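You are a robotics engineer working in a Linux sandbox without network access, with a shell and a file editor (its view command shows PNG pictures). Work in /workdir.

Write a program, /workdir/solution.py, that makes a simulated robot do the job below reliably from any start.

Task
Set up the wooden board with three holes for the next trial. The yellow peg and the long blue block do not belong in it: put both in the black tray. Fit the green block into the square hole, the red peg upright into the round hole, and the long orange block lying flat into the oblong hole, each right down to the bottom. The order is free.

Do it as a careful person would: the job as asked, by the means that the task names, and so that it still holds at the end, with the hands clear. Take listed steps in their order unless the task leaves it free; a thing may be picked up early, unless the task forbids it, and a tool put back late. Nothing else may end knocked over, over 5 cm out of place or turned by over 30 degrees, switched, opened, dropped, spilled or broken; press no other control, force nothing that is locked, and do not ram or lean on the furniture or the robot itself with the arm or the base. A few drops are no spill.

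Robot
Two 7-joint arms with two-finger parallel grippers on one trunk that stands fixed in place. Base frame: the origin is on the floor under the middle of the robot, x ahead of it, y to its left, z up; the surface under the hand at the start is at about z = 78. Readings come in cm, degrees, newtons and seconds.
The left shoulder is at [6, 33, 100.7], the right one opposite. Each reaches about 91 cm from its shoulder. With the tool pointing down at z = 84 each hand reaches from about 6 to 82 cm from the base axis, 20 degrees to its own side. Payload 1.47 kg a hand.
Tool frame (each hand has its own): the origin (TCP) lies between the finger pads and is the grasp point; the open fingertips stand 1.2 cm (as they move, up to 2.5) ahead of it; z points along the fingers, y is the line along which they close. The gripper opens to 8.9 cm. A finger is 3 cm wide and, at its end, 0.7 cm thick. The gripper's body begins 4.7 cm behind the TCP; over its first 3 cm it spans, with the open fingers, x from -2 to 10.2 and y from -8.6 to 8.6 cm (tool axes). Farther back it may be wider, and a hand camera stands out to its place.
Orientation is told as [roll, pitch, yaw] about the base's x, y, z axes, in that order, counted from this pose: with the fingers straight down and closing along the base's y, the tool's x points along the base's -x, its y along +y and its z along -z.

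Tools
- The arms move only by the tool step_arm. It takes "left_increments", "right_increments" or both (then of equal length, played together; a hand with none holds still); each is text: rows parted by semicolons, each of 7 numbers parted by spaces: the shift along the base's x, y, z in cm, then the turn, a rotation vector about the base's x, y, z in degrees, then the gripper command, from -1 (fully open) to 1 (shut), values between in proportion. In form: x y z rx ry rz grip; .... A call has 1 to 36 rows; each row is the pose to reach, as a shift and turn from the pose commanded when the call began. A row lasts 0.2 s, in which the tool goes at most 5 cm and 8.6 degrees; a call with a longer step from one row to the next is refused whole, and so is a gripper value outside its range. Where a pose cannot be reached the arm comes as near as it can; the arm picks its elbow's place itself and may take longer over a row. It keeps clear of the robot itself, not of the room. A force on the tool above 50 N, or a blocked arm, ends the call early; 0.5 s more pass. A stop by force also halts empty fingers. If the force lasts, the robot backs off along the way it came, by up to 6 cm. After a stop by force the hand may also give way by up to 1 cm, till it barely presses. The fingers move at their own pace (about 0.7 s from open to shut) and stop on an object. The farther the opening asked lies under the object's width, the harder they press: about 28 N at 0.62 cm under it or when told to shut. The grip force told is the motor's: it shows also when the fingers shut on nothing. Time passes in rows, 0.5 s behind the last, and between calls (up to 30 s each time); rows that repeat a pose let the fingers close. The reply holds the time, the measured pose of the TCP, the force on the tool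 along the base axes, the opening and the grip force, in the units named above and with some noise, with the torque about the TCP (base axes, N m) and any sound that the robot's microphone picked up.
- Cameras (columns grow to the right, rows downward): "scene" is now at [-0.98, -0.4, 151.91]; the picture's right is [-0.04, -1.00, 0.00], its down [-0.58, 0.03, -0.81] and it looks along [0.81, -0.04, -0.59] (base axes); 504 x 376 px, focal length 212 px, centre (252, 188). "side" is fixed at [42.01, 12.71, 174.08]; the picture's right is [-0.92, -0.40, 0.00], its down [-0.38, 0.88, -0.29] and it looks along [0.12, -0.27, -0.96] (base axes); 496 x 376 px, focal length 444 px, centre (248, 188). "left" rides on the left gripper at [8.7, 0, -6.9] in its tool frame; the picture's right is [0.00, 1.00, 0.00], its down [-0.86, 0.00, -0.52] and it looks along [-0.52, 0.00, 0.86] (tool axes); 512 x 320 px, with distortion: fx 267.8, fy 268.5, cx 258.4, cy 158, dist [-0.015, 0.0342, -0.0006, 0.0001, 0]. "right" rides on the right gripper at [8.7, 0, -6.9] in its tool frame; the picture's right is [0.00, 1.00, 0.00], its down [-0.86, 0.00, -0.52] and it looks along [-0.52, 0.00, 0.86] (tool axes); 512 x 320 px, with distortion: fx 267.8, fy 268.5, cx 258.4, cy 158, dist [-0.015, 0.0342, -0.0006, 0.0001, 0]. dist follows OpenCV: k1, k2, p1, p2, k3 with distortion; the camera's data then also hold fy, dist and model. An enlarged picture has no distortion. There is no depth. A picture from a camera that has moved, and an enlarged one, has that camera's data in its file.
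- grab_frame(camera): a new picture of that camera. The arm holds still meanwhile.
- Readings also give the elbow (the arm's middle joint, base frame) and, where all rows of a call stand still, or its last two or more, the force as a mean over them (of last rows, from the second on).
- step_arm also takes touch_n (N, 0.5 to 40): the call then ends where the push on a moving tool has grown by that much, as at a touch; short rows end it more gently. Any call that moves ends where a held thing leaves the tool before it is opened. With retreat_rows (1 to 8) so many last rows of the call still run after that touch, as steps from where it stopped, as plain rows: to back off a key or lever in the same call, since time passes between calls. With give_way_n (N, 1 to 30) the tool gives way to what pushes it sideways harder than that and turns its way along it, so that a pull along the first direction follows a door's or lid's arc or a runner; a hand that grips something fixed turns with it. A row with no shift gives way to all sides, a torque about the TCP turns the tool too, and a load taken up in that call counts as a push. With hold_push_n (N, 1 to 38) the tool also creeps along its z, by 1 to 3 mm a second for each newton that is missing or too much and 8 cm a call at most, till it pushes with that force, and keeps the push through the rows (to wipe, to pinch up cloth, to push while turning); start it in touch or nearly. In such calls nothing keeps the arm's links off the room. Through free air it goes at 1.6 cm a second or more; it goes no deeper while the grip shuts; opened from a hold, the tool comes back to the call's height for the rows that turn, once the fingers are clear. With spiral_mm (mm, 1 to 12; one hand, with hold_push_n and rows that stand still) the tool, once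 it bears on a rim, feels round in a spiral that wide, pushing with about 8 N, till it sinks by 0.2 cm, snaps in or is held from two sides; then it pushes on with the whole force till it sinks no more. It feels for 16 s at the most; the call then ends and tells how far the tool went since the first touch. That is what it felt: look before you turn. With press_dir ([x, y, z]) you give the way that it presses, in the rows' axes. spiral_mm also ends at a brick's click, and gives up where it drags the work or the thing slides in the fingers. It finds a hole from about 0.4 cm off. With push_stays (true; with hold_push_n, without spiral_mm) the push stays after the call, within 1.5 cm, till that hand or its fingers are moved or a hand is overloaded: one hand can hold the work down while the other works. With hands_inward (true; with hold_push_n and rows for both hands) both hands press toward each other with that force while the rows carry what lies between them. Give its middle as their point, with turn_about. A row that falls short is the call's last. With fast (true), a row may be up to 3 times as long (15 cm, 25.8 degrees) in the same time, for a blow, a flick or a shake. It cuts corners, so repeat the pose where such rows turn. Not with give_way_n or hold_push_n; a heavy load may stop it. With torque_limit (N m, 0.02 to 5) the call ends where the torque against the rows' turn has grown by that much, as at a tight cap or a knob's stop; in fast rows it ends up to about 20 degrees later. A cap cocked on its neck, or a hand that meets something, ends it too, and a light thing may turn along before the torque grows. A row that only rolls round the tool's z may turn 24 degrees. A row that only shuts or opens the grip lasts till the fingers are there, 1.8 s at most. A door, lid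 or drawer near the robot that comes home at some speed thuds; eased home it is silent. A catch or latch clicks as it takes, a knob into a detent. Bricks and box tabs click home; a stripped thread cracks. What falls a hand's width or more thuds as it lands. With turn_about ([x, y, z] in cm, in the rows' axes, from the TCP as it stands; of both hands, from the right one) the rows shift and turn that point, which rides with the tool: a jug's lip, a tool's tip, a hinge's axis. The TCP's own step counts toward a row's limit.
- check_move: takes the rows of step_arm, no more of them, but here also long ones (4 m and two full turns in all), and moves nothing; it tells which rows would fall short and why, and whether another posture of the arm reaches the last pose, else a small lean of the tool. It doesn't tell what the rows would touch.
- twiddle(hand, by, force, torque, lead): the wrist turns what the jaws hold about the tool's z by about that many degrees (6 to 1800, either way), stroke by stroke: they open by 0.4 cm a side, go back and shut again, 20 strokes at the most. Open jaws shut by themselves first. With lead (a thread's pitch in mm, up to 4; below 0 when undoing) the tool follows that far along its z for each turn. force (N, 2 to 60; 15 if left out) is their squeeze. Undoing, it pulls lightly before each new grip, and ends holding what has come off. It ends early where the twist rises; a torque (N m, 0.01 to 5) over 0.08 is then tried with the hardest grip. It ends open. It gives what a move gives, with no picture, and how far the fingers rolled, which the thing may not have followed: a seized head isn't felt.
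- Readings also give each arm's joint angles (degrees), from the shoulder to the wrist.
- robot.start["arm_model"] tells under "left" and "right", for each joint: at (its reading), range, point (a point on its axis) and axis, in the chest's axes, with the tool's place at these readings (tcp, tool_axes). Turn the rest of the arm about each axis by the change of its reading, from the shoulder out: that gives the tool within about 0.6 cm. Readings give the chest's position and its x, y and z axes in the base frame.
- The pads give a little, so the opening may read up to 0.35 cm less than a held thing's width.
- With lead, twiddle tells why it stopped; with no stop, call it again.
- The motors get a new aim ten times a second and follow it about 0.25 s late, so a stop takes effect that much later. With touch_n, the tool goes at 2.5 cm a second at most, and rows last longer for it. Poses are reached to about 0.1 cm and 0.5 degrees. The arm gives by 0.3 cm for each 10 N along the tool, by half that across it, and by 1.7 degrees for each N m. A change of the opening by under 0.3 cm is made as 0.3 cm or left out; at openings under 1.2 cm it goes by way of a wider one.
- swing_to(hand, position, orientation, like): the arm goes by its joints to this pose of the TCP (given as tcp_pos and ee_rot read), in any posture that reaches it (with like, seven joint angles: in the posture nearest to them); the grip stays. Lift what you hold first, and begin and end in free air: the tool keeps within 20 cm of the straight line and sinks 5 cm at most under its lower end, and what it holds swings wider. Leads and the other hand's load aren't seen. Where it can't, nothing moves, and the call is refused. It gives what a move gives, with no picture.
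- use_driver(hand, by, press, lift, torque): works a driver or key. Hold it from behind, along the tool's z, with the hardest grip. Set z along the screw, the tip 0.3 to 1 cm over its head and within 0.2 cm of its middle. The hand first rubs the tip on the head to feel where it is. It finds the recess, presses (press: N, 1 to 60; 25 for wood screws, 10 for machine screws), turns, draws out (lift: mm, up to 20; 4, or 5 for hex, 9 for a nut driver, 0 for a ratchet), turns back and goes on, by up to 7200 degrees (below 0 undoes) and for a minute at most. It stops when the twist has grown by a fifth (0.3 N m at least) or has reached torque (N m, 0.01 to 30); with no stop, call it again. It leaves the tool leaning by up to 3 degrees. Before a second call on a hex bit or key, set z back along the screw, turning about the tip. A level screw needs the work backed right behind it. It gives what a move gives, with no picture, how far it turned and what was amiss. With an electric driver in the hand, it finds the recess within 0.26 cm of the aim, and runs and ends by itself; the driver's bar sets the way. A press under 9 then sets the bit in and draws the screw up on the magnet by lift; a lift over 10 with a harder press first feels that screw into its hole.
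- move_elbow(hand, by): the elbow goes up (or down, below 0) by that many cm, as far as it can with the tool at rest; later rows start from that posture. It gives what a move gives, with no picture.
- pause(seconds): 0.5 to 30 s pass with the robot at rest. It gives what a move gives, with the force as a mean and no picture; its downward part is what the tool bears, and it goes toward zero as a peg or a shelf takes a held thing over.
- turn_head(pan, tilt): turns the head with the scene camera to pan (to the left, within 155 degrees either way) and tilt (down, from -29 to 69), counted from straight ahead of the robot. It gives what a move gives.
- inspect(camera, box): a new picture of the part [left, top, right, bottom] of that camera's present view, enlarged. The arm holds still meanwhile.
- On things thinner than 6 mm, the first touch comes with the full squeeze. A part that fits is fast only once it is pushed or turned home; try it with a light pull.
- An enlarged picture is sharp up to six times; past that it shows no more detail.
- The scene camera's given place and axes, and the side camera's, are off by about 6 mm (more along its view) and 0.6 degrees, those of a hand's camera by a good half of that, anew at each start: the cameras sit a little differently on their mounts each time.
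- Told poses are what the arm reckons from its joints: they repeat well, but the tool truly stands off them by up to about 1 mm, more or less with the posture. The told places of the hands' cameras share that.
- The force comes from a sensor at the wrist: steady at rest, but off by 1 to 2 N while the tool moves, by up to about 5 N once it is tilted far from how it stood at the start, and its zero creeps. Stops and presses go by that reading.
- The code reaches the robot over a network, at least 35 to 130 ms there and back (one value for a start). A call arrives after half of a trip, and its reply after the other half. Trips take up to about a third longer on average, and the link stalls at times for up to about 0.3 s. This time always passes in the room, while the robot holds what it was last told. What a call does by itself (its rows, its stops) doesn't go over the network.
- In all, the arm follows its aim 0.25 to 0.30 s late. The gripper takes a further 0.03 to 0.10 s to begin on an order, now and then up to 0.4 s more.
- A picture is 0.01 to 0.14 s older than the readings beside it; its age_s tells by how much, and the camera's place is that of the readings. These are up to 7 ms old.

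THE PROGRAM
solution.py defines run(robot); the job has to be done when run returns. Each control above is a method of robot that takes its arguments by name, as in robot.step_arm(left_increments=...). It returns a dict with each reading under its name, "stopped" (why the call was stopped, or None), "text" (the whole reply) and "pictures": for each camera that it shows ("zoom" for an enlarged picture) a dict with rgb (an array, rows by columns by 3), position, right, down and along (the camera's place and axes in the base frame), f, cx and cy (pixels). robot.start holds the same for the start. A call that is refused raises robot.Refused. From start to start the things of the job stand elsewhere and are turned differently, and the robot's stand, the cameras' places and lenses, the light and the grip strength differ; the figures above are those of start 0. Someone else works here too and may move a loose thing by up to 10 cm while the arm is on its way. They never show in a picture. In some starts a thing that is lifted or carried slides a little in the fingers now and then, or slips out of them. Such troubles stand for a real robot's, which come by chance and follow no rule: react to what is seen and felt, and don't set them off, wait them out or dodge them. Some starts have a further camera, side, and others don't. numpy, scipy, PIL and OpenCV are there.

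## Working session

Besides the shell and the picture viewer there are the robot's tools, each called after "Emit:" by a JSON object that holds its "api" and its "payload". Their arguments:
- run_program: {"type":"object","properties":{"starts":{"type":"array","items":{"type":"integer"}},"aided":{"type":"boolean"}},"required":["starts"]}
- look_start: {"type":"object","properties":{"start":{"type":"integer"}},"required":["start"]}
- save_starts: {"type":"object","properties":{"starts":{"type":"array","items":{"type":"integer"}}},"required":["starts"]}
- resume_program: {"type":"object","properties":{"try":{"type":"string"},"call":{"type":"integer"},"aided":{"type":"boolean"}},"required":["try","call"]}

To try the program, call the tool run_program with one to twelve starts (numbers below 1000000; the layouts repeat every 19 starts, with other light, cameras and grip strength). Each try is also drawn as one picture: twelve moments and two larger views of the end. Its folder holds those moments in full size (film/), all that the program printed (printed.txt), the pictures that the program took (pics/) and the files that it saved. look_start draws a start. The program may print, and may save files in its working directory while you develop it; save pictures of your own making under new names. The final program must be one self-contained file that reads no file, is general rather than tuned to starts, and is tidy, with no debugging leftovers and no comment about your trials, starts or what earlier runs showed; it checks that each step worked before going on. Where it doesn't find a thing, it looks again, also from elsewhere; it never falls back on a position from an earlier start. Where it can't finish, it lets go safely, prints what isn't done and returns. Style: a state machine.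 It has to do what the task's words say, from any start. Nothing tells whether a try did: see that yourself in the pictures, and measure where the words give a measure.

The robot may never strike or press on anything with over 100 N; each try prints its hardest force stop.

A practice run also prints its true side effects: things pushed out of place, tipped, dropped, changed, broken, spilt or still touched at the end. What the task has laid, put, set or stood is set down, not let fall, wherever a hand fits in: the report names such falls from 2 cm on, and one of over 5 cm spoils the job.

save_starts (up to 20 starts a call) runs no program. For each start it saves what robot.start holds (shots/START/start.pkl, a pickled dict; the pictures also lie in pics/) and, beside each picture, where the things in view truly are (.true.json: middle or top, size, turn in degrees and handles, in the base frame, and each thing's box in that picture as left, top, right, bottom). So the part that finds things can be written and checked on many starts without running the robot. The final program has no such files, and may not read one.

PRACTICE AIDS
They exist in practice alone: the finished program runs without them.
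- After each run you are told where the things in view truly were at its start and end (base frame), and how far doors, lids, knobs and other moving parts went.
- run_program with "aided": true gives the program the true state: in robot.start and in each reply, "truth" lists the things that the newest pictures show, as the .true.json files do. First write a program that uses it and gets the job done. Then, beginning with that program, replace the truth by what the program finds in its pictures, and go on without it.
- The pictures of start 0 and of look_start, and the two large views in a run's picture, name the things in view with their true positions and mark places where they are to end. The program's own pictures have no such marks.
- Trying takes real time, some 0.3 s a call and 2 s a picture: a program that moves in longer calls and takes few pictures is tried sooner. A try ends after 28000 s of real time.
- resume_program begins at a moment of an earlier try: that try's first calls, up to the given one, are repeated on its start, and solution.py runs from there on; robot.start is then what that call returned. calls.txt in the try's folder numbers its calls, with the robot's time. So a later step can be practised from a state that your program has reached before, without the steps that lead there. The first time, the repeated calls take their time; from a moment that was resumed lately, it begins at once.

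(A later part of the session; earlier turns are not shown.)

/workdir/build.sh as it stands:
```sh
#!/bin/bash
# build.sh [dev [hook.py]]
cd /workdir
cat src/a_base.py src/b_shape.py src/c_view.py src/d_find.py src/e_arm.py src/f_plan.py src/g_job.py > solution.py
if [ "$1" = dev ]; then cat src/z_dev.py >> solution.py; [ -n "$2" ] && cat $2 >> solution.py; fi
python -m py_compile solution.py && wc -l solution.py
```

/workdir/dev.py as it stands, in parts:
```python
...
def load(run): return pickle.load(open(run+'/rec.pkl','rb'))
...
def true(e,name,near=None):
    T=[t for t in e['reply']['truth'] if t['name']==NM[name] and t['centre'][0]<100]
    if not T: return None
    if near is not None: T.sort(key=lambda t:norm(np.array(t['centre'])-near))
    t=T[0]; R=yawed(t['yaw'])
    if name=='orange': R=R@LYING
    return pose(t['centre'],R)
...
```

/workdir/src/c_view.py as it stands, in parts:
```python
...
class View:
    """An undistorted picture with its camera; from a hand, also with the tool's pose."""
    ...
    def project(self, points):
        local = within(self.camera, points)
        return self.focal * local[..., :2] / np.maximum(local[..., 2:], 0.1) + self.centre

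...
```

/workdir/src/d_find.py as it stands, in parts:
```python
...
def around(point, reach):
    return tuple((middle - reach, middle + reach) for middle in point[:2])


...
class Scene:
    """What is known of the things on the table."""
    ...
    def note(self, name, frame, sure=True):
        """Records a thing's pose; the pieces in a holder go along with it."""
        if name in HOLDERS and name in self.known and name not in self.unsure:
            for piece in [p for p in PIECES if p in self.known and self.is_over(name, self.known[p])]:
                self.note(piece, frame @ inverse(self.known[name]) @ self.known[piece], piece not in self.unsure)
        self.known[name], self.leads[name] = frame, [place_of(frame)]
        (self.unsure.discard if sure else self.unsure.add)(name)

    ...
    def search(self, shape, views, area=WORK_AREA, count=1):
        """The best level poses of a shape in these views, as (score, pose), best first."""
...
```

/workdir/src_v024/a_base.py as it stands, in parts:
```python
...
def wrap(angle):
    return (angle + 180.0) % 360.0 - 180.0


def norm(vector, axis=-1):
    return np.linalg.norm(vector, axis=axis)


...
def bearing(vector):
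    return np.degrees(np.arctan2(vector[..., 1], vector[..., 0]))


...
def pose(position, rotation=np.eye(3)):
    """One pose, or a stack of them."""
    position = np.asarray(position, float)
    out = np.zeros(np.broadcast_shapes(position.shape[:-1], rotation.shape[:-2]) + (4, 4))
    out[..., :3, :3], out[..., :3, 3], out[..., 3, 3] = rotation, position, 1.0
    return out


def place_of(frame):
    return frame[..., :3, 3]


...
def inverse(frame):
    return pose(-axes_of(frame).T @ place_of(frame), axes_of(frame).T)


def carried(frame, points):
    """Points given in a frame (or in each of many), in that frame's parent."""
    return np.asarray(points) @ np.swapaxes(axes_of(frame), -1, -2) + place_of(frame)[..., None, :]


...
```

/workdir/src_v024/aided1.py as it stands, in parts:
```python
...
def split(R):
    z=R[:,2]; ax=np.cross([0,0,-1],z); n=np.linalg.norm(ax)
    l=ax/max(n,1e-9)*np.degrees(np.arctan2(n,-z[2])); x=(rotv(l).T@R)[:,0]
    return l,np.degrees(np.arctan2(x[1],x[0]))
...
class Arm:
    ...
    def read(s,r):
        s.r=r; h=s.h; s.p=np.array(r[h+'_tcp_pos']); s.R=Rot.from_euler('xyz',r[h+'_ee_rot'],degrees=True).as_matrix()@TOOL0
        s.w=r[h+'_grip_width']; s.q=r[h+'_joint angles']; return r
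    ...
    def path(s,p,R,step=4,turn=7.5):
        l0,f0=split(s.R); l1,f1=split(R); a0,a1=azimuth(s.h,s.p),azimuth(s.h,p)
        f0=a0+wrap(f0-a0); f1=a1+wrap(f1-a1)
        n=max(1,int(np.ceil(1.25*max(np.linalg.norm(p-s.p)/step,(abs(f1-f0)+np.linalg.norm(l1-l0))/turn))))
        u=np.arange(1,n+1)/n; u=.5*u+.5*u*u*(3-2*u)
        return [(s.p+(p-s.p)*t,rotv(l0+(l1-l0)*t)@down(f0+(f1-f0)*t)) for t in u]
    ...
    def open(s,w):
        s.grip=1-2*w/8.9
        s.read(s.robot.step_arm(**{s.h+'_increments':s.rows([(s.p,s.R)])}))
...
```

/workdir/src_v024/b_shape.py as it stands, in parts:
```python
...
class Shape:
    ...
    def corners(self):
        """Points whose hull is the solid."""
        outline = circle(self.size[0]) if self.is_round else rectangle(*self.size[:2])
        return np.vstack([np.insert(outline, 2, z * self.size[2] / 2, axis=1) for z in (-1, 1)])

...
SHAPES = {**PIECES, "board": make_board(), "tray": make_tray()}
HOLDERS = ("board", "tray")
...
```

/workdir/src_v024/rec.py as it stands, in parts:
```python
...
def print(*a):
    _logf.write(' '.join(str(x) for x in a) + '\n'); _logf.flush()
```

```bash
cd /workdir && cat > t47.py <<'E'
# board/tray finds in first hand views: python t47.py srcdir
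import sys,glob,json,os,pickle,time
exec(''.join(open(f'/workdir/{sys.argv[1]}/{n}.py').read() for n in ['a_base','b_shape','c_view','d_find','e_arm','f_plan','g_job']))
np.set_printoptions(precision=2,suppress=True,linewidth=200)
def truth_of(s):
    T={}
    for cam in('scene','side','left','right'):
        f=f'shots/{s%19}/pics/000_{cam}.true.json'
        if os.path.exists(f):
            j=json.load(open(f)); j=j if isinstance(j,list) else j.get('things',j)
            for t in j:
                if 'centre' in t: T[t['name']]=t
    return T
CAM=pose([8.7,0,-6.9],Rotation.from_matrix(np.array([[0,1,0],[-.86,0,-.52],[-.52,0,.86]]).T).as_matrix())
def view(f):
    p=json.load(open(f))
    if p['position'][2]>140: return None
    p['rgb']=cv2.imread(f[:-4]+'png')[...,::-1].copy(); v=View(p); v.tool=v.told@inverse(CAM); v.opening=8.9; return v
res=[]; seen=set(); t0=time.process_time()
for run in sorted(glob.glob('runs/0*_start*'),reverse=True):
    s=int(run.split('start')[1])
    if s in seen or run<'runs/006' or (len(sys.argv)>2 and run<'runs/'+sys.argv[2]): continue
    seen.add(s); T=truth_of(s)
    vs=[v for v in map(view,sorted(glob.glob(run+'/pics/*_zoom.json'))[:10]) if v is not None]
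    if len(vs)<7: continue
    for name,key,groups in (('board','fitting board',[[vs[0]],[vs[1]],[vs[3]]]),('tray','sorting tray',[vs[5:7]])):
        if key not in T: continue
        c=np.array(T[key]['centre'])
        for k,g in enumerate(groups):
            if any(norm(v.project(c)-v.centre)>110 for v in g): continue
            hit=Scene().search(SHAPES[name],g,around(c,4))
            q,f=hit[0] if hit else (0,np.eye(4))
            dy=wrap(bearing(f[:3,0])-T[key]['yaw']); dy=dy if name=='board' else wrap(2*dy)/2
            res.append((s,name,k,q,norm((place_of(f)-c)[:2]),abs(dy)))
pickle.dump(res,open(f'res_{sys.argv[1]}.pkl','wb'))
for name in HOLDERS:
    a=np.array([r[3:] for r in res if r[1]==name]); print(sys.argv[1],name,len(a),'q',np.percentile(a[:,0],[0,2,10,50]),'err',np.percentile(a[:,1],[50,90,98,100]),'yaw',np.percentile(a[:,2],[50,90,98,100]))
print([ (r[0],r[1],r[2],*np.round(r[3:],2).tolist()) for r in res if r[3]<.55 or r[4]>.85 or r[5]>1.5], time.process_time()-t0)
E
export OMP_NUM_THREADS=1 OPENBLAS_NUM_THREADS=1; python t47.py src_v024 > o1.txt 2>&1 & python t47.py src > o2.txt 2>&1; wait; cat o1.txt o2.txt
```

```text
src_v024 board 195 q [0.6  0.65 0.69 0.78] err [0.32 0.62 0.8  0.96] yaw [0.18 0.44 0.69 1.93]
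src_v024 tray 58 q [0.58 0.59 0.66 0.79] err [0.22 0.57 0.84 0.89] yaw [0.23 1.02 1.86 3.21]
[(413, 'board', 0, 0.62, 0.18, 1.69), (300, 'tray', 0, 0.59, 0.86, 0.29), (282, 'tray', 0, 0.68, 0.17, 1.94), (106, 'tray', 0, 0.75, 0.33, 3.21), (5, 'tray', 0, 0.65, 0.89, 0.18), (14, 'board', 2, 0.84, 0.96, 0.26), (8, 'board', 1, 0.67, 0.55, 1.93)] 200.041975297
src board 195 q [0.65 0.69 0.74 0.79] err [0.32 0.6  0.75 0.84] yaw [0.17 0.43 0.58 1.12]
src tray 58 q [0.58 0.61 0.66 0.79] err [0.24 0.57 0.76 0.89] yaw [0.23 0.99 1.83 3.21]
[(282, 'tray', 0, 0.68, 0.17, 1.94), (106, 'tray', 0, 0.75, 0.33, 3.21), (5, 'tray', 0, 0.65, 0.89, 0.18)] 261.040993743
```

Emit:
{"api": "save_starts", "payload": {"starts": [502,521,540,559,578,597,616,635,654,673,692,711,505,524,543,562,581,600,619,638]}}

```text
shots/502: start.pkl, pics/000_scene.true.json, pics/000_right.true.json, pics/000_left.true.json, pics/000_side.true.json
shots/521: start.pkl, pics/000_scene.true.json, pics/000_right.true.json, pics/000_left.true.json, pics/000_side.true.json
shots/540: start.pkl, pics/000_scene.true.json, pics/000_right.true.json, pics/000_left.true.json, pics/000_side.true.json
shots/559: start.pkl, pics/000_scene.true.json, pics/000_right.true.json, pics/000_left.true.json, pics/000_side.true.json
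shots/578: start.pkl, pics/000_scene.true.json, pics/000_right.true.json, pics/000_left.true.json, pics/000_side.true.json
shots/597: start.pkl, pics/000_scene.true.json, pics/000_right.true.json, pics/000_left.true.json, pics/000_side.true.json
shots/616: start.pkl, pics/000_scene.true.json, pics/000_right.true.json, pics/000_left.true.json, pics/000_side.true.json
shots/635: start.pkl, pics/000_scene.true.json, pics/000_right.true.json, pics/000_left.true.json, pics/000_side.true.json
shots/654: start.pkl, pics/000_scene.true.json, pics/000_right.true.json, pics/000_left.true.json, pics/000_side.true.json
shots/673: start.pkl, pics/000_scene.true.json, pics/000_right.true.json, pics/000_left.true.json, pics/000_side.true.json
shots/692: start.pkl, pics/000_scene.true.json, pics/000_right.true.json, pics/000_left.true.json, pics/000_side.true.json
shots/711: start.pkl, pics/000_scene.true.json, pics/000_right.true.json, pics/000_left.true.json, pics/000_side.true.json
shots/505: start.pkl, pics/000_scene.true.json, pics/000_right.true.json, pics/000_left.true.json, pics/000_side.true.json
shots/524: start.pkl, pics/000_scene.true.json, pics/000_right.true.json, pics/000_left.true.json, pics/000_side.true.json
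shots/543: start.pkl, pics/000_scene.true.json, pics/000_right.true.json, pics/000_left.true.json, pics/000_side.true.json
shots/562: start.pkl, pics/000_scene.true.json, pics/000_right.true.json, pics/000_left.true.json, pics/000_side.true.json
shots/581: start.pkl, pics/000_scene.true.json, pics/000_right.true.json, pics/000_left.true.json, pics/000_side.true.json
shots/600: start.pkl, pics/000_scene.true.json, pics/000_right.true.json, pics/000_left.true.json, pics/000_side.true.json
shots/619: start.pkl, pics/000_scene.true.json, pics/000_right.true.json, pics/000_left.true.json, pics/000_side.true.json
shots/638: start.pkl, pics/000_scene.true.json, pics/000_right.true.json, pics/000_left.true.json, pics/000_side.true.json
```

Emit:
{"api": "save_starts", "payload": {"starts": [508,527,546,565,584,603,622,641,660,679,496,515,534,553,572,591,610,629,648,667]}}

```text
shots/508: start.pkl, pics/000_scene.true.json, pics/000_right.true.json, pics/000_left.true.json, pics/000_side.true.json
shots/527: start.pkl, pics/000_scene.true.json, pics/000_right.true.json, pics/000_left.true.json, pics/000_side.true.json
shots/546: start.pkl, pics/000_scene.true.json, pics/000_right.true.json, pics/000_left.true.json, pics/000_side.true.json
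shots/565: start.pkl, pics/000_scene.true.json, pics/000_right.true.json, pics/000_left.true.json, pics/000_side.true.json
shots/584: start.pkl, pics/000_scene.true.json, pics/000_right.true.json, pics/000_left.true.json, pics/000_side.true.json
shots/603: start.pkl, pics/000_scene.true.json, pics/000_right.true.json, pics/000_left.true.json, pics/000_side.true.json
shots/622: start.pkl, pics/000_scene.true.json, pics/000_right.true.json, pics/000_left.true.json, pics/000_side.true.json
shots/641: start.pkl, pics/000_scene.true.json, pics/000_right.true.json, pics/000_left.true.json, pics/000_side.true.json
shots/660: start.pkl, pics/000_scene.true.json, pics/000_right.true.json, pics/000_left.true.json, pics/000_side.true.json
shots/679: start.pkl, pics/000_scene.true.json, pics/000_right.true.json, pics/000_left.true.json, pics/000_side.true.json
shots/496: start.pkl, pics/000_scene.true.json, pics/000_right.true.json, pics/000_left.true.json, pics/000_side.true.json
shots/515: start.pkl, pics/000_scene.true.json, pics/000_right.true.json, pics/000_left.true.json, pics/000_side.true.json
shots/534: start.pkl, pics/000_scene.true.json, pics/000_right.true.json, pics/000_left.true.json, pics/000_side.true.json
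shots/553: start.pkl, pics/000_scene.true.json, pics/000_right.true.json, pics/000_left.true.json, pics/000_side.true.json
shots/572: start.pkl, pics/000_scene.true.json, pics/000_right.true.json, pics/000_left.true.json, pics/000_side.true.json
shots/591: start.pkl, pics/000_scene.true.json, pics/000_right.true.json, pics/000_left.true.json, pics/000_side.true.json
shots/610: start.pkl, pics/000_scene.true.json, pics/000_right.true.json, pics/000_left.true.json, pics/000_side.true.json
shots/629: start.pkl, pics/000_scene.true.json, pics/000_right.true.json, pics/000_left.true.json, pics/000_side.true.json
shots/648: start.pkl, pics/000_scene.true.json, pics/000_right.true.json, pics/000_left.true.json, pics/000_side.true.json
shots/667: start.pkl, pics/000_scene.true.json, pics/000_right.true.json, pics/000_left.true.json, pics/000_side.true.json
```

```bash
cd /workdir && cat > t48.py <<'E'
import sys,glob,json,os,pickle,time
exec(''.join(open(f'/workdir/{sys.argv[1]}/{n}.py').read() for n in ['a_base','b_shape','c_view','d_find','e_arm','f_plan','g_job']))
np.set_printoptions(precision=2,suppress=True,linewidth=200)
CAM=pose([8.7,0,-6.9],Rotation.from_matrix(np.array([[0,1,0],[-.86,0,-.52],[-.52,0,.86]]).T).as_matrix())
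C={2:[42.8,5,79.3],8:[40,10,79.3],11:[43.4,5,79.3],14:[37,10,79.3]}
res=[]
for d in sorted(glob.glob('shots/*')):
    s=int(d[6:])
    if s%19 not in C: continue
    c=np.array(C[s%19]); st=pickle.load(open(d+'/start.pkl','rb'))
    p=st['pictures']['left']; v=View(p); v.tool=v.told@inverse(CAM); v.opening=8.9
    px=v.project(carried(pose(c),SHAPES['board'].corners()))
    ins=((px>0)&(px<[512,320])).all(1).mean()
    if ins<.5: continue
    hit=Scene().search(SHAPES['board'],[v],around(c,5))
    q,f=hit[0] if hit else (0,np.eye(4))
    ys=Scene(); ys.note('board',f); yp=c+[0,6.8,2.5]; y=ys.search(SHAPES['yellow'],[v],around(yp,4)); yq,yf=y[0] if y else (0,np.eye(4))
    res.append((s,ins,q,norm((place_of(f)-c)[:2]),abs(wrap(bearing(f[:3,0])-180)),yq,norm(place_of(yf)-yp)))
a=np.array(res); print(sys.argv[1],len(a),'q',np.percentile(a[:,2],[0,5,20,50]),'err',np.percentile(a[:,3],[50,90,100]),'yellow',np.percentile(a[:,5],[0,5,20,50]))
print(a[(a[:,2]<.55)|(a[:,3]>.9)|(a[:,4]>1.5)|(a[:,5]<.45)])
E
export OMP_NUM_THREADS=1 OPENBLAS_NUM_THREADS=1; python t48.py src_v024 > o1.txt 2>&1 & python t48.py src > o2.txt 2>&1; wait; cat o1.txt o2.txt
```

```text
src_v024 65 q [0.53 0.55 0.6  0.65] err [0.33 0.71 0.99] yellow [0.34 0.61 0.68 0.77]
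[[103.     1.     0.68   0.03   3.26   0.76   0.14]
 [ 11.     1.     0.53   0.37   0.26   0.69   0.39]
 [255.     1.     0.61   0.49   3.8    0.83   0.06]
 [559.     1.     0.55   0.21   0.05   0.81   0.19]
 [562.     1.     0.59   0.2    0.29   0.34   0.19]
 [635.     1.     0.55   0.61   3.62   0.71   0.25]
 [660.     1.     0.6    0.37   1.83   0.8    0.27]
 [711.     1.     0.54   0.13   3.29   0.73   0.6 ]
 [  8.     1.     0.68   0.99   0.     0.73   0.4 ]]
src 65 q [0.54 0.61 0.65 0.7 ] err [0.31 0.7  0.9 ] yellow [0.34 0.61 0.68 0.77]
[[236.     1.     0.71   0.57   1.73   0.81   0.44]
 [508.     1.     0.65   0.42   2.24   0.66   0.28]
 [540.     1.     0.67   0.42   2.64   0.78   0.29]
 [562.     1.     0.54   0.21   0.26   0.34   0.19]
 [635.     1.     0.64   0.5    2.94   0.71   0.25]]
```

Emit:
{"api": "run_program", "payload": {"starts": [562,635,540,508,711,559]}}

```text
start 562: the program ran to its end; ended at 335 s after 184 calls; force stops 0; side effects: none; picture: runs/027_start562/film.png
truly, at the start (base frame, cm): round peg middle [43.4, 11.8, 81.8], turned 180.0 degrees; tray top [61.0, 17.9, 78.4], turned 160.0 degrees; long blue block middle [43.4, -0.3, 81.8], turned 180.0 degrees; green block middle [64.3, -32.2, 79.5], turned -23.0 degrees; square hole top [43.4, 11.8, 78.8], turned 180.0 degrees; round peg middle [59.8, 29.1, 81.0], turned -58.0 degrees; round hole top [43.4, 6.5, 78.8], turned 180.0 degrees; long orange block middle [54.1, -10.8, 79.5], turned 136.0 degrees; oblong hole top [43.4, -0.3, 78.8], turned 180.0 degrees; long red block middle [53.6, -25.4, 79.5], turned 180.0 degrees; fitting board middle [43.4, 5.0, 79.3], turned 180.0 degrees; purple block middle [63.6, -24.9, 79.5], turned 178.0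 degrees; long red block middle [53.6, -35.4, 79.5], turned -179.0 degrees; purple block middle [73.4, -24.6, 79.5], turned 179.0 degrees; sorting tray middle [61.0, 17.9, 79.6], turned 160.0 degrees; block scale tare button middle [49.9, 41.5, 79.9], slid to -0.0 (shut 0.0, open 0.2)
truly, at the end (base frame, cm): round peg middle [57.2, 18.1, 81.4], turned 173.0 degrees; tray top [61.0, 17.9, 78.4], turned 160.0 degrees; long blue block middle [64.2, 15.8, 81.4], turned 175.0 degrees; green block middle [43.5, 11.9, 80.3], turned 0.0 degrees; square hole top [43.4, 11.8, 78.8], turned 180.0 degrees; round peg middle [43.6, 6.5, 81.8], turned -57.0 degrees; round hole top [43.4, 6.5, 78.8], turned 180.0 degrees; long orange block middle [43.4, -0.3, 80.3], turned -179.0 degrees; oblong hole top [43.4, -0.3, 78.8], turned 180.0 degrees; scale power button middle [49.9, 52.5, 80.1], slid to -0.0 (shut 0.0, open 0.2); block scale tare button middle [49.9, 41.5, 79.9], slid to -0.0 (shut 0.0, open 0.2); block scale middle [58.5, 47.0, 78.9], turned -90.0 degrees; long red block middle [53.6, -35.4, 79.5], turned -179.0 degrees; orange block middle [63.4, -44.6, 79.5], turned -179.0 degrees
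truly, parts that move: block scale tare button slides from 0 (shut) to 2 (open) mm: -0 at the start, -0 to -0 on the way, -0 at the end; scale power button slides from 0 (shut) to 2 (open) mm: -0 at the start, -0 to -0 on the way, -0 at the end; block box lid turns from 0 (shut) to 104 (open) degrees: -0 at the start, -0 to -0 on the way, -0 at the end; timer reset button slides from 0 (shut) to 3 (open) mm: -0 at the start, -0 to -0 on the way, -0 at the end; timer stop button slides from 0 (shut) to 3 (open) mm: -0 at the start, -0 to -0 on the way, -0 at the end
All five pieces are in place.

start 635: the program ran to its end; ended at 343 s after 188 calls; force stops 0; side effects: none; picture: runs/027_start635/film.png
truly, at the start (base frame, cm): round peg middle [40.0, 16.8, 81.8], turned 180.0 degrees; tray top [62.4, 3.9, 78.4], turned 95.0 degrees; long blue block middle [40.0, 4.7, 81.8], turned 180.0 degrees; green block middle [63.8, -25.8, 79.5], turned -123.0 degrees; square hole top [40.0, 16.8, 78.8], turned 180.0 degrees; round peg middle [67.9, 32.5, 81.0], turned 57.0 degrees; round hole top [40.0, 11.5, 78.8], turned 180.0 degrees; long orange block middle [43.3, -7.5, 79.5], turned 103.0 degrees; oblong hole top [40.0, 4.7, 78.8], turned 180.0 degrees; long red block middle [50.2, -20.4, 79.5], turned 180.0 degrees; purple block middle [60.2, -19.9, 79.5], turned 178.0 degrees; fitting board middle [40.0, 10.0, 79.3], turned 180.0 degrees; long red block middle [50.2, -30.4, 79.5], turned -179.0 degrees; sorting tray middle [62.4, 3.9, 79.6], turned 95.0 degrees; purple block middle [70.0, -19.6, 79.5], turned 179.0 degrees; block scale tare button middle [54.9, 46.5, 79.9], slid to -0.0 (shut 0.0, open 0.2)
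truly, at the end (base frame, cm): round peg middle [61.2, 7.3, 81.4], turned -176.0 degrees; tray top [62.4, 3.9, 78.4], turned 95.0 degrees; long blue block middle [61.8, 0.2, 81.4], turned 170.0 degrees; green block middle [40.1, 16.8, 80.3], turned -90.0 degrees; square hole top [40.0, 16.8, 78.8], turned 180.0 degrees; round peg middle [40.1, 11.5, 81.8], turned 58.0 degrees; round hole top [40.0, 11.5, 78.8], turned 180.0 degrees; long orange block middle [40.2, 4.7, 80.3], turned 180.0 degrees; oblong hole top [40.0, 4.7, 78.8], turned 180.0 degrees; scale power button middle [54.9, 57.5, 80.1], slid to -0.0 (shut 0.0, open 0.2); block scale tare button middle [54.9, 46.5, 79.9], slid to -0.0 (shut 0.0, open 0.2); block scale middle [63.5, 52.0, 78.9], turned -90.0 degrees; orange block middle [60.0, -39.6, 79.5], turned -179.0 degrees; long red block middle [50.2, -30.4, 79.5], turned -179.0 degrees
truly, parts that move: block scale tare button slides from 0 (shut) to 2 (open) mm: -0 at the start, -0 to -0 on the way, -0 at the end; scale power button slides from 0 (shut) to 2 (open) mm: -0 at the start, -0 to -0 on the way, -0 at the end; block box lid turns from 0 (shut) to 104 (open) degrees: -0 at the start, -0 to -0 on the way, -0 at the end
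All five pieces are in place.

start 540: the program ran to its end; ended at 337 s after 184 calls; force stops 0; side effects: none; picture: runs/027_start540/film.png
truly, at the start (base frame, cm): round peg middle [40.0, 16.8, 81.8], turned 180.0 degrees; tray top [62.4, 3.9, 78.4], turned 95.0 degrees; long blue block middle [40.0, 4.7, 81.8], turned 180.0 degrees; green block middle [63.8, -25.8, 79.5], turned -123.0 degrees; square hole top [40.0, 16.8, 78.8], turned 180.0 degrees; round peg middle [67.9, 32.5, 81.0], turned 57.0 degrees; round hole top [40.0, 11.5, 78.8], turned 180.0 degrees; long orange block middle [43.3, -7.5, 79.5], turned 103.0 degrees; oblong hole top [40.0, 4.7, 78.8], turned 180.0 degrees; long red block middle [50.2, -20.4, 79.5], turned 180.0 degrees; long red block middle [50.2, -30.4, 79.5], turned -179.0 degrees; purple block middle [60.2, -19.9, 79.5], turned 178.0 degrees; fitting board middle [40.0, 10.0, 79.3], turned 180.0 degrees; purple block middle [70.0, -19.6, 79.5], turned 179.0 degrees; sorting tray middle [62.4, 3.9, 79.6], turned 95.0 degrees; orange block middle [60.0, -39.6, 79.5], turned -179.0 degrees
truly, at the end (base frame, cm): round peg middle [61.2, 7.3, 81.4], turned -176.0 degrees; tray top [62.4, 3.9, 78.4], turned 95.0 degrees; long blue block middle [61.8, 0.2, 81.4], turned 169.0 degrees; green block middle [39.9, 16.8, 80.3], turned -89.0 degrees; square hole top [40.0, 16.8, 78.8], turned 180.0 degrees; round peg middle [40.0, 11.5, 81.8], turned 58.0 degrees; round hole top [40.0, 11.5, 78.8], turned 180.0 degrees; long orange block middle [40.0, 4.8, 80.3], turned 179.0 degrees; oblong hole top [40.0, 4.7, 78.8], turned 180.0 degrees; scale power button middle [54.9, 57.5, 80.1], slid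 to -0.0 (shut 0.0, open 0.2); block scale tare button middle [54.9, 46.5, 79.9], slid to -0.0 (shut 0.0, open 0.2); block scale middle [63.5, 52.0, 78.9], turned -90.0 degrees; orange block middle [60.0, -39.6, 79.5], turned -179.0 degrees; long red block middle [50.2, -30.4, 79.5], turned -179.0 degrees
truly, parts that move: scale power button slides from 0 (shut) to 2 (open) mm: -0 at the start, -0 to -0 on the way, -0 at the end; block scale tare button slides from 0 (shut) to 2 (open) mm: -0 at the start, -0 to -0 on the way, -0 at the end; block box lid turns from 0 (shut) to 104 (open) degrees: -0 at the start, -0 to -0 on the way, -0 at the end; timer start button slides from 0 (shut) to 3 (open) mm: -0 at the start, -0 to -0 on the way, -0 at the end; timer stop button slides from 0 (shut) to 3 (open) mm: -0 at the start, -0 to -0 on the way, -0 at the end
All five pieces are in place.

start 508: the program ran to its end; ended at 348 s after 186 calls; force stops 0; side effects: none; picture: runs/027_start508/film.png
truly, at the start (base frame, cm): round peg middle [37.0, 16.8, 81.8], turned 180.0 degrees; tray top [68.8, 4.3, 78.4], turned -37.0 degrees; long blue block middle [37.0, 4.7, 81.8], turned 180.0 degrees; green block middle [65.4, -27.1, 79.5], turned 98.0 degrees; square hole top [37.0, 16.8, 78.8], turned 180.0 degrees; round peg middle [64.6, 36.3, 81.0], turned 10.0 degrees; round hole top [37.0, 11.5, 78.8], turned 180.0 degrees; long orange block middle [44.8, -0.2, 79.5], turned 26.0 degrees; oblong hole top [37.0, 4.7, 78.8], turned 180.0 degrees; long red block middle [47.2, -20.4, 79.5], turned 180.0 degrees; purple block middle [57.2, -19.9, 79.5], turned 178.0 degrees; long red block middle [47.2, -30.4, 79.5], turned -179.0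 degrees; fitting board middle [37.0, 10.0, 79.3], turned 180.0 degrees; purple block middle [67.0, -19.6, 79.5], turned 179.0 degrees; orange block middle [57.0, -39.6, 79.5], turned -179.0 degrees; sorting tray middle [68.8, 4.3, 79.6], turned -37.0 degrees
truly, at the end (base frame, cm): round peg middle [65.3, 5.7, 81.4], turned -173.0 degrees; tray top [68.8, 4.3, 78.4], turned -37.0 degrees; long blue block middle [71.2, 1.3, 81.4], turned 173.0 degrees; green block middle [36.9, 16.7, 80.3], turned 89.0 degrees; square hole top [37.0, 16.8, 78.8], turned 180.0 degrees; round peg middle [37.0, 11.5, 81.8], turned 11.0 degrees; round hole top [37.0, 11.5, 78.8], turned 180.0 degrees; long orange block middle [37.0, 4.6, 80.3], turned -1.0 degrees; oblong hole top [37.0, 4.7, 78.8], turned 180.0 degrees; scale power button middle [54.9, 57.5, 80.1], slid to -0.0 (shut 0.0, open 0.2); block scale tare button middle [54.9, 46.5, 79.9], slid to -0.0 (shut 0.0, open 0.2); block scale middle [63.5, 52.0, 78.9], turned -90.0 degrees; orange block middle [57.0, -39.6, 79.5], turned -179.0 degrees; long red block middle [47.2, -30.4, 79.5], turned -179.0 degrees
truly, parts that move: scale power button slides from 0 (shut) to 2 (open) mm: -0 at the start, -0 to -0 on the way, -0 at the end; block scale tare button slides from 0 (shut) to 2 (open) mm: -0 at the start, -0 to -0 on the way, -0 at the end; block box lid turns from 0 (shut) to 104 (open) degrees: -0 at the start, -0 to -0 on the way, -0 at the end; timer start button slides from 0 (shut) to 3 (open) mm: -0 at the start, -0 to -0 on the way, -0 at the end; timer stop button slides from 0 (shut) to 3 (open) mm: -0 at the start, -0 to -0 on the way, -0 at the end
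All five pieces are in place.

start 711: the program ran to its end; ended at 375 s after 208 calls; force stops 0; side effects: none; picture: runs/027_start711/film.png
truly, at the start (base frame, cm): round peg middle [40.0, 16.8, 81.8], turned 180.0 degrees; tray top [62.4, 3.9, 78.4], turned 95.0 degrees; long blue block middle [40.0, 4.7, 81.8], turned 180.0 degrees; green block middle [63.8, -25.8, 79.5], turned -123.0 degrees; square hole top [40.0, 16.8, 78.8], turned 180.0 degrees; round peg middle [67.9, 32.5, 81.0], turned 57.0 degrees; round hole top [40.0, 11.5, 78.8], turned 180.0 degrees; long orange block middle [43.3, -7.5, 79.5], turned 103.0 degrees; oblong hole top [40.0, 4.7, 78.8], turned 180.0 degrees; long red block middle [50.2, -20.4, 79.5], turned 180.0 degrees; purple block middle [60.2, -19.9, 79.5], turned 178.0 degrees; long red block middle [50.2, -30.4, 79.5], turned -179.0 degrees; fitting board middle [40.0, 10.0, 79.3], turned 180.0 degrees; sorting tray middle [62.4, 3.9, 79.6], turned 95.0 degrees; purple block middle [70.0, -19.6, 79.5], turned 179.0 degrees; orange block middle [60.0, -39.6, 79.5], turned -179.0 degrees
truly, at the end (base frame, cm): round peg middle [61.2, 7.3, 81.4], turned -177.0 degrees; tray top [62.4, 3.9, 78.4], turned 95.0 degrees; long blue block middle [61.9, 0.1, 81.4], turned 169.0 degrees; green block middle [39.8, 16.8, 80.3], turned -90.0 degrees; square hole top [40.0, 16.8, 78.8], turned 180.0 degrees; round peg middle [40.0, 11.5, 81.8], turned 57.0 degrees; round hole top [40.0, 11.5, 78.8], turned 180.0 degrees; long orange block middle [40.0, 4.5, 80.3], turned -179.0 degrees; oblong hole top [40.0, 4.7, 78.8], turned 180.0 degrees; scale power button middle [54.9, 57.5, 80.1], slid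 to -0.0 (shut 0.0, open 0.2); block scale tare button middle [54.9, 46.5, 79.9], slid to -0.0 (shut 0.0, open 0.2); block scale middle [63.5, 52.0, 78.9], turned -90.0 degrees; orange block middle [60.0, -39.6, 79.5], turned -179.0 degrees; long red block middle [50.2, -30.4, 79.5], turned -179.0 degrees
truly, parts that move: scale power button slides from 0 (shut) to 2 (open) mm: -0 at the start, -0 to -0 on the way, -0 at the end; block scale tare button slides from 0 (shut) to 2 (open) mm: -0 at the start, -0 to -0 on the way, -0 at the end; block box lid turns from 0 (shut) to 104 (open) degrees: -0 at the start, -0 to -0 on the way, -0 at the end; timer start button slides from 0 (shut) to 3 (open) mm: -0 at the start, -0 to -0 on the way, -0 at the end; timer stop button slides from 0 (shut) to 3 (open) mm: -0 at the start, -0 to -0 on the way, -0 at the end
All five pieces are in place.

start 559: the program ran to its end; ended at 336 s after 184 calls; force stops 0; side effects: none; picture: runs/027_start559/film.png
truly, at the start (base frame, cm): round peg middle [40.0, 16.8, 81.8], turned 180.0 degrees; tray top [62.4, 3.9, 78.4], turned 95.0 degrees; long blue block middle [40.0, 4.7, 81.8], turned 180.0 degrees; green block middle [63.8, -25.8, 79.5], turned -123.0 degrees; square hole top [40.0, 16.8, 78.8], turned 180.0 degrees; round peg middle [67.9, 32.5, 81.0], turned 57.0 degrees; round hole top [40.0, 11.5, 78.8], turned 180.0 degrees; long orange block middle [43.3, -7.5, 79.5], turned 103.0 degrees; oblong hole top [40.0, 4.7, 78.8], turned 180.0 degrees; long red block middle [50.2, -20.4, 79.5], turned 180.0 degrees; long red block middle [50.2, -30.4, 79.5], turned -179.0 degrees; fitting board middle [40.0, 10.0, 79.3], turned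 180.0 degrees; purple block middle [60.2, -19.9, 79.5], turned 178.0 degrees; purple block middle [70.0, -19.6, 79.5], turned 179.0 degrees; sorting tray middle [62.4, 3.9, 79.6], turned 95.0 degrees; orange block middle [60.0, -39.6, 79.5], turned -179.0 degrees
truly, at the end (base frame, cm): round peg middle [61.2, 7.3, 81.4], turned -176.0 degrees; tray top [62.4, 3.9, 78.4], turned 95.0 degrees; long blue block middle [61.8, 0.2, 81.4], turned 170.0 degrees; green block middle [40.1, 17.0, 80.3], turned -90.0 degrees; square hole top [40.0, 16.8, 78.8], turned 180.0 degrees; round peg middle [40.0, 11.6, 81.8], turned 58.0 degrees; round hole top [40.0, 11.5, 78.8], turned 180.0 degrees; long orange block middle [40.0, 4.7, 80.3], turned -180.0 degrees; oblong hole top [40.0, 4.7, 78.8], turned 180.0 degrees; scale power button middle [54.9, 57.5, 80.1], slid to -0.0 (shut 0.0, open 0.2); block scale tare button middle [54.9, 46.5, 79.9], slid to -0.0 (shut 0.0, open 0.2); block scale middle [63.5, 52.0, 78.9], turned -90.0 degrees; orange block middle [60.0, -39.6, 79.5], turned -179.0 degrees; long red block middle [50.2, -30.4, 79.5], turned -179.0 degrees
truly, parts that move: scale power button slides from 0 (shut) to 2 (open) mm: -0 at the start, -0 to -0 on the way, -0 at the end; block scale tare button slides from 0 (shut) to 2 (open) mm: -0 at the start, -0 to -0 on the way, -0 at the end; block box lid turns from 0 (shut) to 104 (open) degrees: -0 at the start, -0 to -0 on the way, -0 at the end; timer start button slides from 0 (shut) to 3 (open) mm: -0 at the start, -0 to -0 on the way, -0 at the end; timer stop button slides from 0 (shut) to 3 (open) mm: -0 at the start, -0 to -0 on the way, -0 at the end
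All five pieces are in place.
```

```bash
cd /workdir && cat > seq.py <<'E'
import sys,re,glob
for r in sorted(sum((glob.glob('runs/'+g) for g in sys.argv[1:]),[])):
    out=''
    for l in open(r+'/calls.txt'):
        m=re.search(r'(step_arm|inspect|swing_to|check_move|turn_head)',l)
        if m: out+={'step_arm':'s','inspect':'I','swing_to':'W','check_move':'c','turn_head':'h'}[m.group(1)]
    out=out.replace('cscIsssss','[G]').replace('csI','v').replace('hI','h').replace('Isssss','[P]')
    print(r[5:],out)
E
python seq.py '027*'; grep -v -E '(step_arm|inspect|swing_to|check_move|turn_head)$' runs/027_start711/calls.txt | head
```

```text
027_start508 WWhhhWIvvvvvvvv[G][P]vvvv[G]Is[P]vvvv[G][P]vvWWIvvvvWIv[G][P]vvWWIv[G][P]vvvvW
027_start540 WWhhhWIvvvvvvvv[G][P]vvvv[G][P]vvWWIvvvvvv[G][P]vvWIv[G][P]vvWWIv[G][P]vvvvW
027_start559 WWhhhWIvvvvvvvv[G][P]vvvv[G][P]vvWWIvvvvvv[G][P]vvWIv[G][P]vvWWIv[G][P]vvvvW
027_start562 WWhhhWIvvvvvvvv[G][P]vvvv[G][P]vvWWIvvvvvv[G][P]vvWIv[G][P]vvWWIv[G][P]vvvvW
027_start635 WWhhhWIvvvvvvvv[G][P]vvvv[G][P]vvWWIvvvvvv[G][P]vvWIv[G][P]vvWWIv[G]Isss[P]vvvvW
027_start711 WWhhhWIvvvvvvvv[G]sssvvvv[G][P]vvvv[G][P]vvWWIvvvvvv[G][P]vvWIv[G][P]vvWWIv[G][P]vvvvW
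```

```bash
cd /workdir && sed -n 34,48p runs/027_start711/calls.txt | tr '\n' ';'; python - <<'E'
import cv2,glob,numpy as np
fs=sorted(glob.glob('runs/027_start711/pics/*zoom.png'))[10:19]
print(fs)
ims=[cv2.resize(cv2.imread(f),(448,280)) for f in fs]
cv2.imwrite('m.png',np.vstack([np.hstack(ims[i:i+3]) for i in range(0,9,3)]))
E
```

```text
34 75.6 s inspect;35 81.6 s check_move;36 84.2 s step_arm;37 84.3 s check_move;38 84.3 s inspect;39 86.1 s step_arm;40 87.3 s step_arm;41 91.7 s step_arm;42 92.7 s step_arm;43 95.8 s step_arm;44 97.0 s step_arm;45 98.1 s step_arm;46 99.3 s step_arm;47 99.4 s check_move;48 102.0 s step_arm;['runs/027_start711/pics/036_zoom.png', 'runs/027_start711/pics/040_zoom.png', 'runs/027_start711/pics/045_zoom.png', 'runs/027_start711/pics/059_zoom.png', 'runs/027_start711/pics/063_zoom.png', 'runs/027_start711/pics/066_zoom.png', 'runs/027_start711/pics/070_zoom.png', 'runs/027_start711/pics/074_zoom.png', 'runs/027_start711/pics/082_zoom.png']
```

View /workdir/m.png

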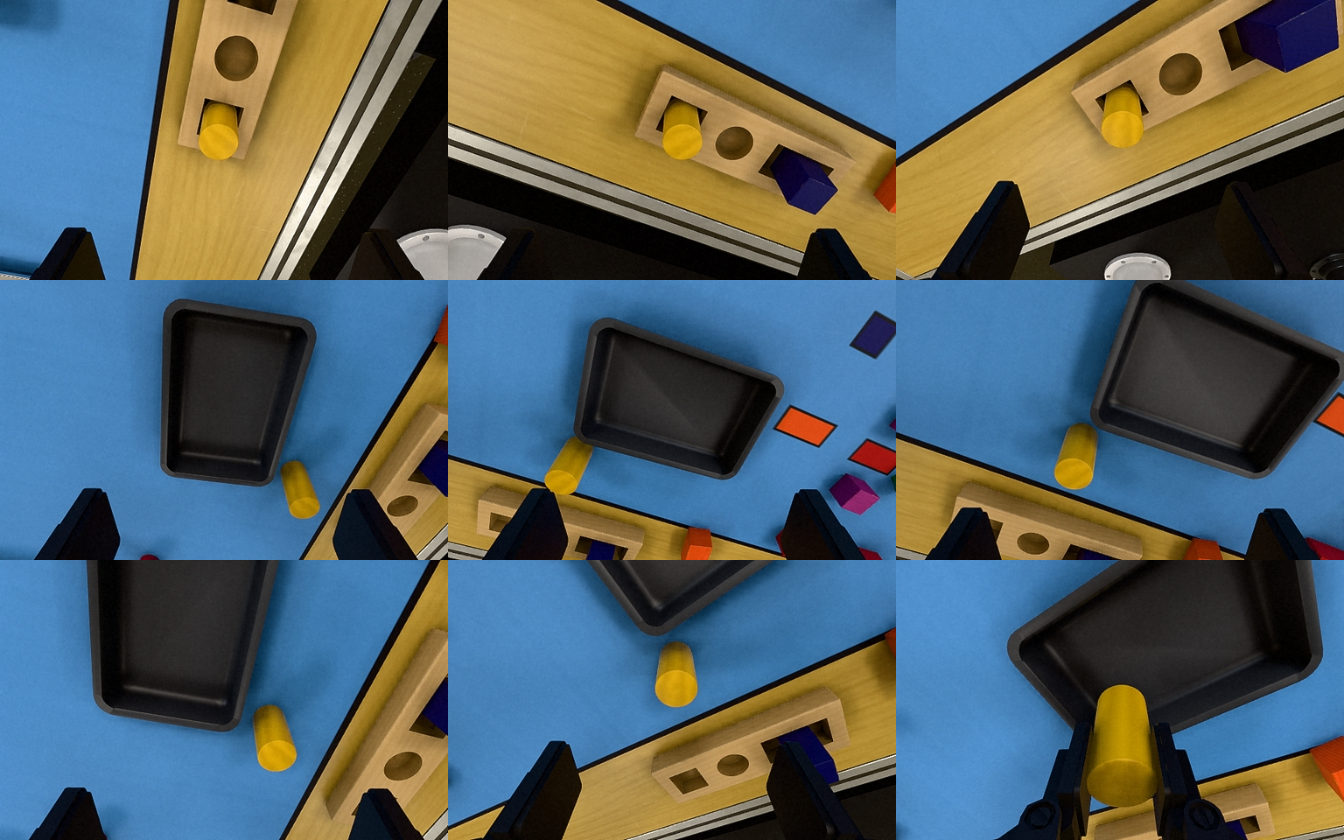

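```bash
cd /workdir && ./build.sh && cmp solution.py runs/027_start711/solution.py && echo same; awk 'length>120' solution.py | wc -l; (python -m pyflakes solution.py 2>&1 | head -5); grep -n -i -E 'truth|open\(|pickle|imwrite|debug|trial|start [0-9]|run [0-9]' solution.py; python - <<'E'
import ast,re
s=open('solution.py').read(); t=ast.parse(s)
names=[n.name for n in ast.walk(t) if isinstance(n,(ast.FunctionDef,ast.ClassDef))]+[x.id for n in t.body if isinstance(n,ast.Assign) for g in n.targets for x in ast.walk(g) if isinstance(x,ast.Name)]
print('unused:',[n for n in names if len(re.findall(r'\b'+n+r'\b',s))<2])
E
grep -n 'print(' solution.py
```

```text
1567 solution.py
same
0
python3.13: No module named pyflakes
unused: []
1554:                    print(f"The {self.arm.hand} arm could not be cleared as planned.")
1556:        print("Not done: " + "; ".join(missing) + "." if missing else "All five pieces are in place.")
```

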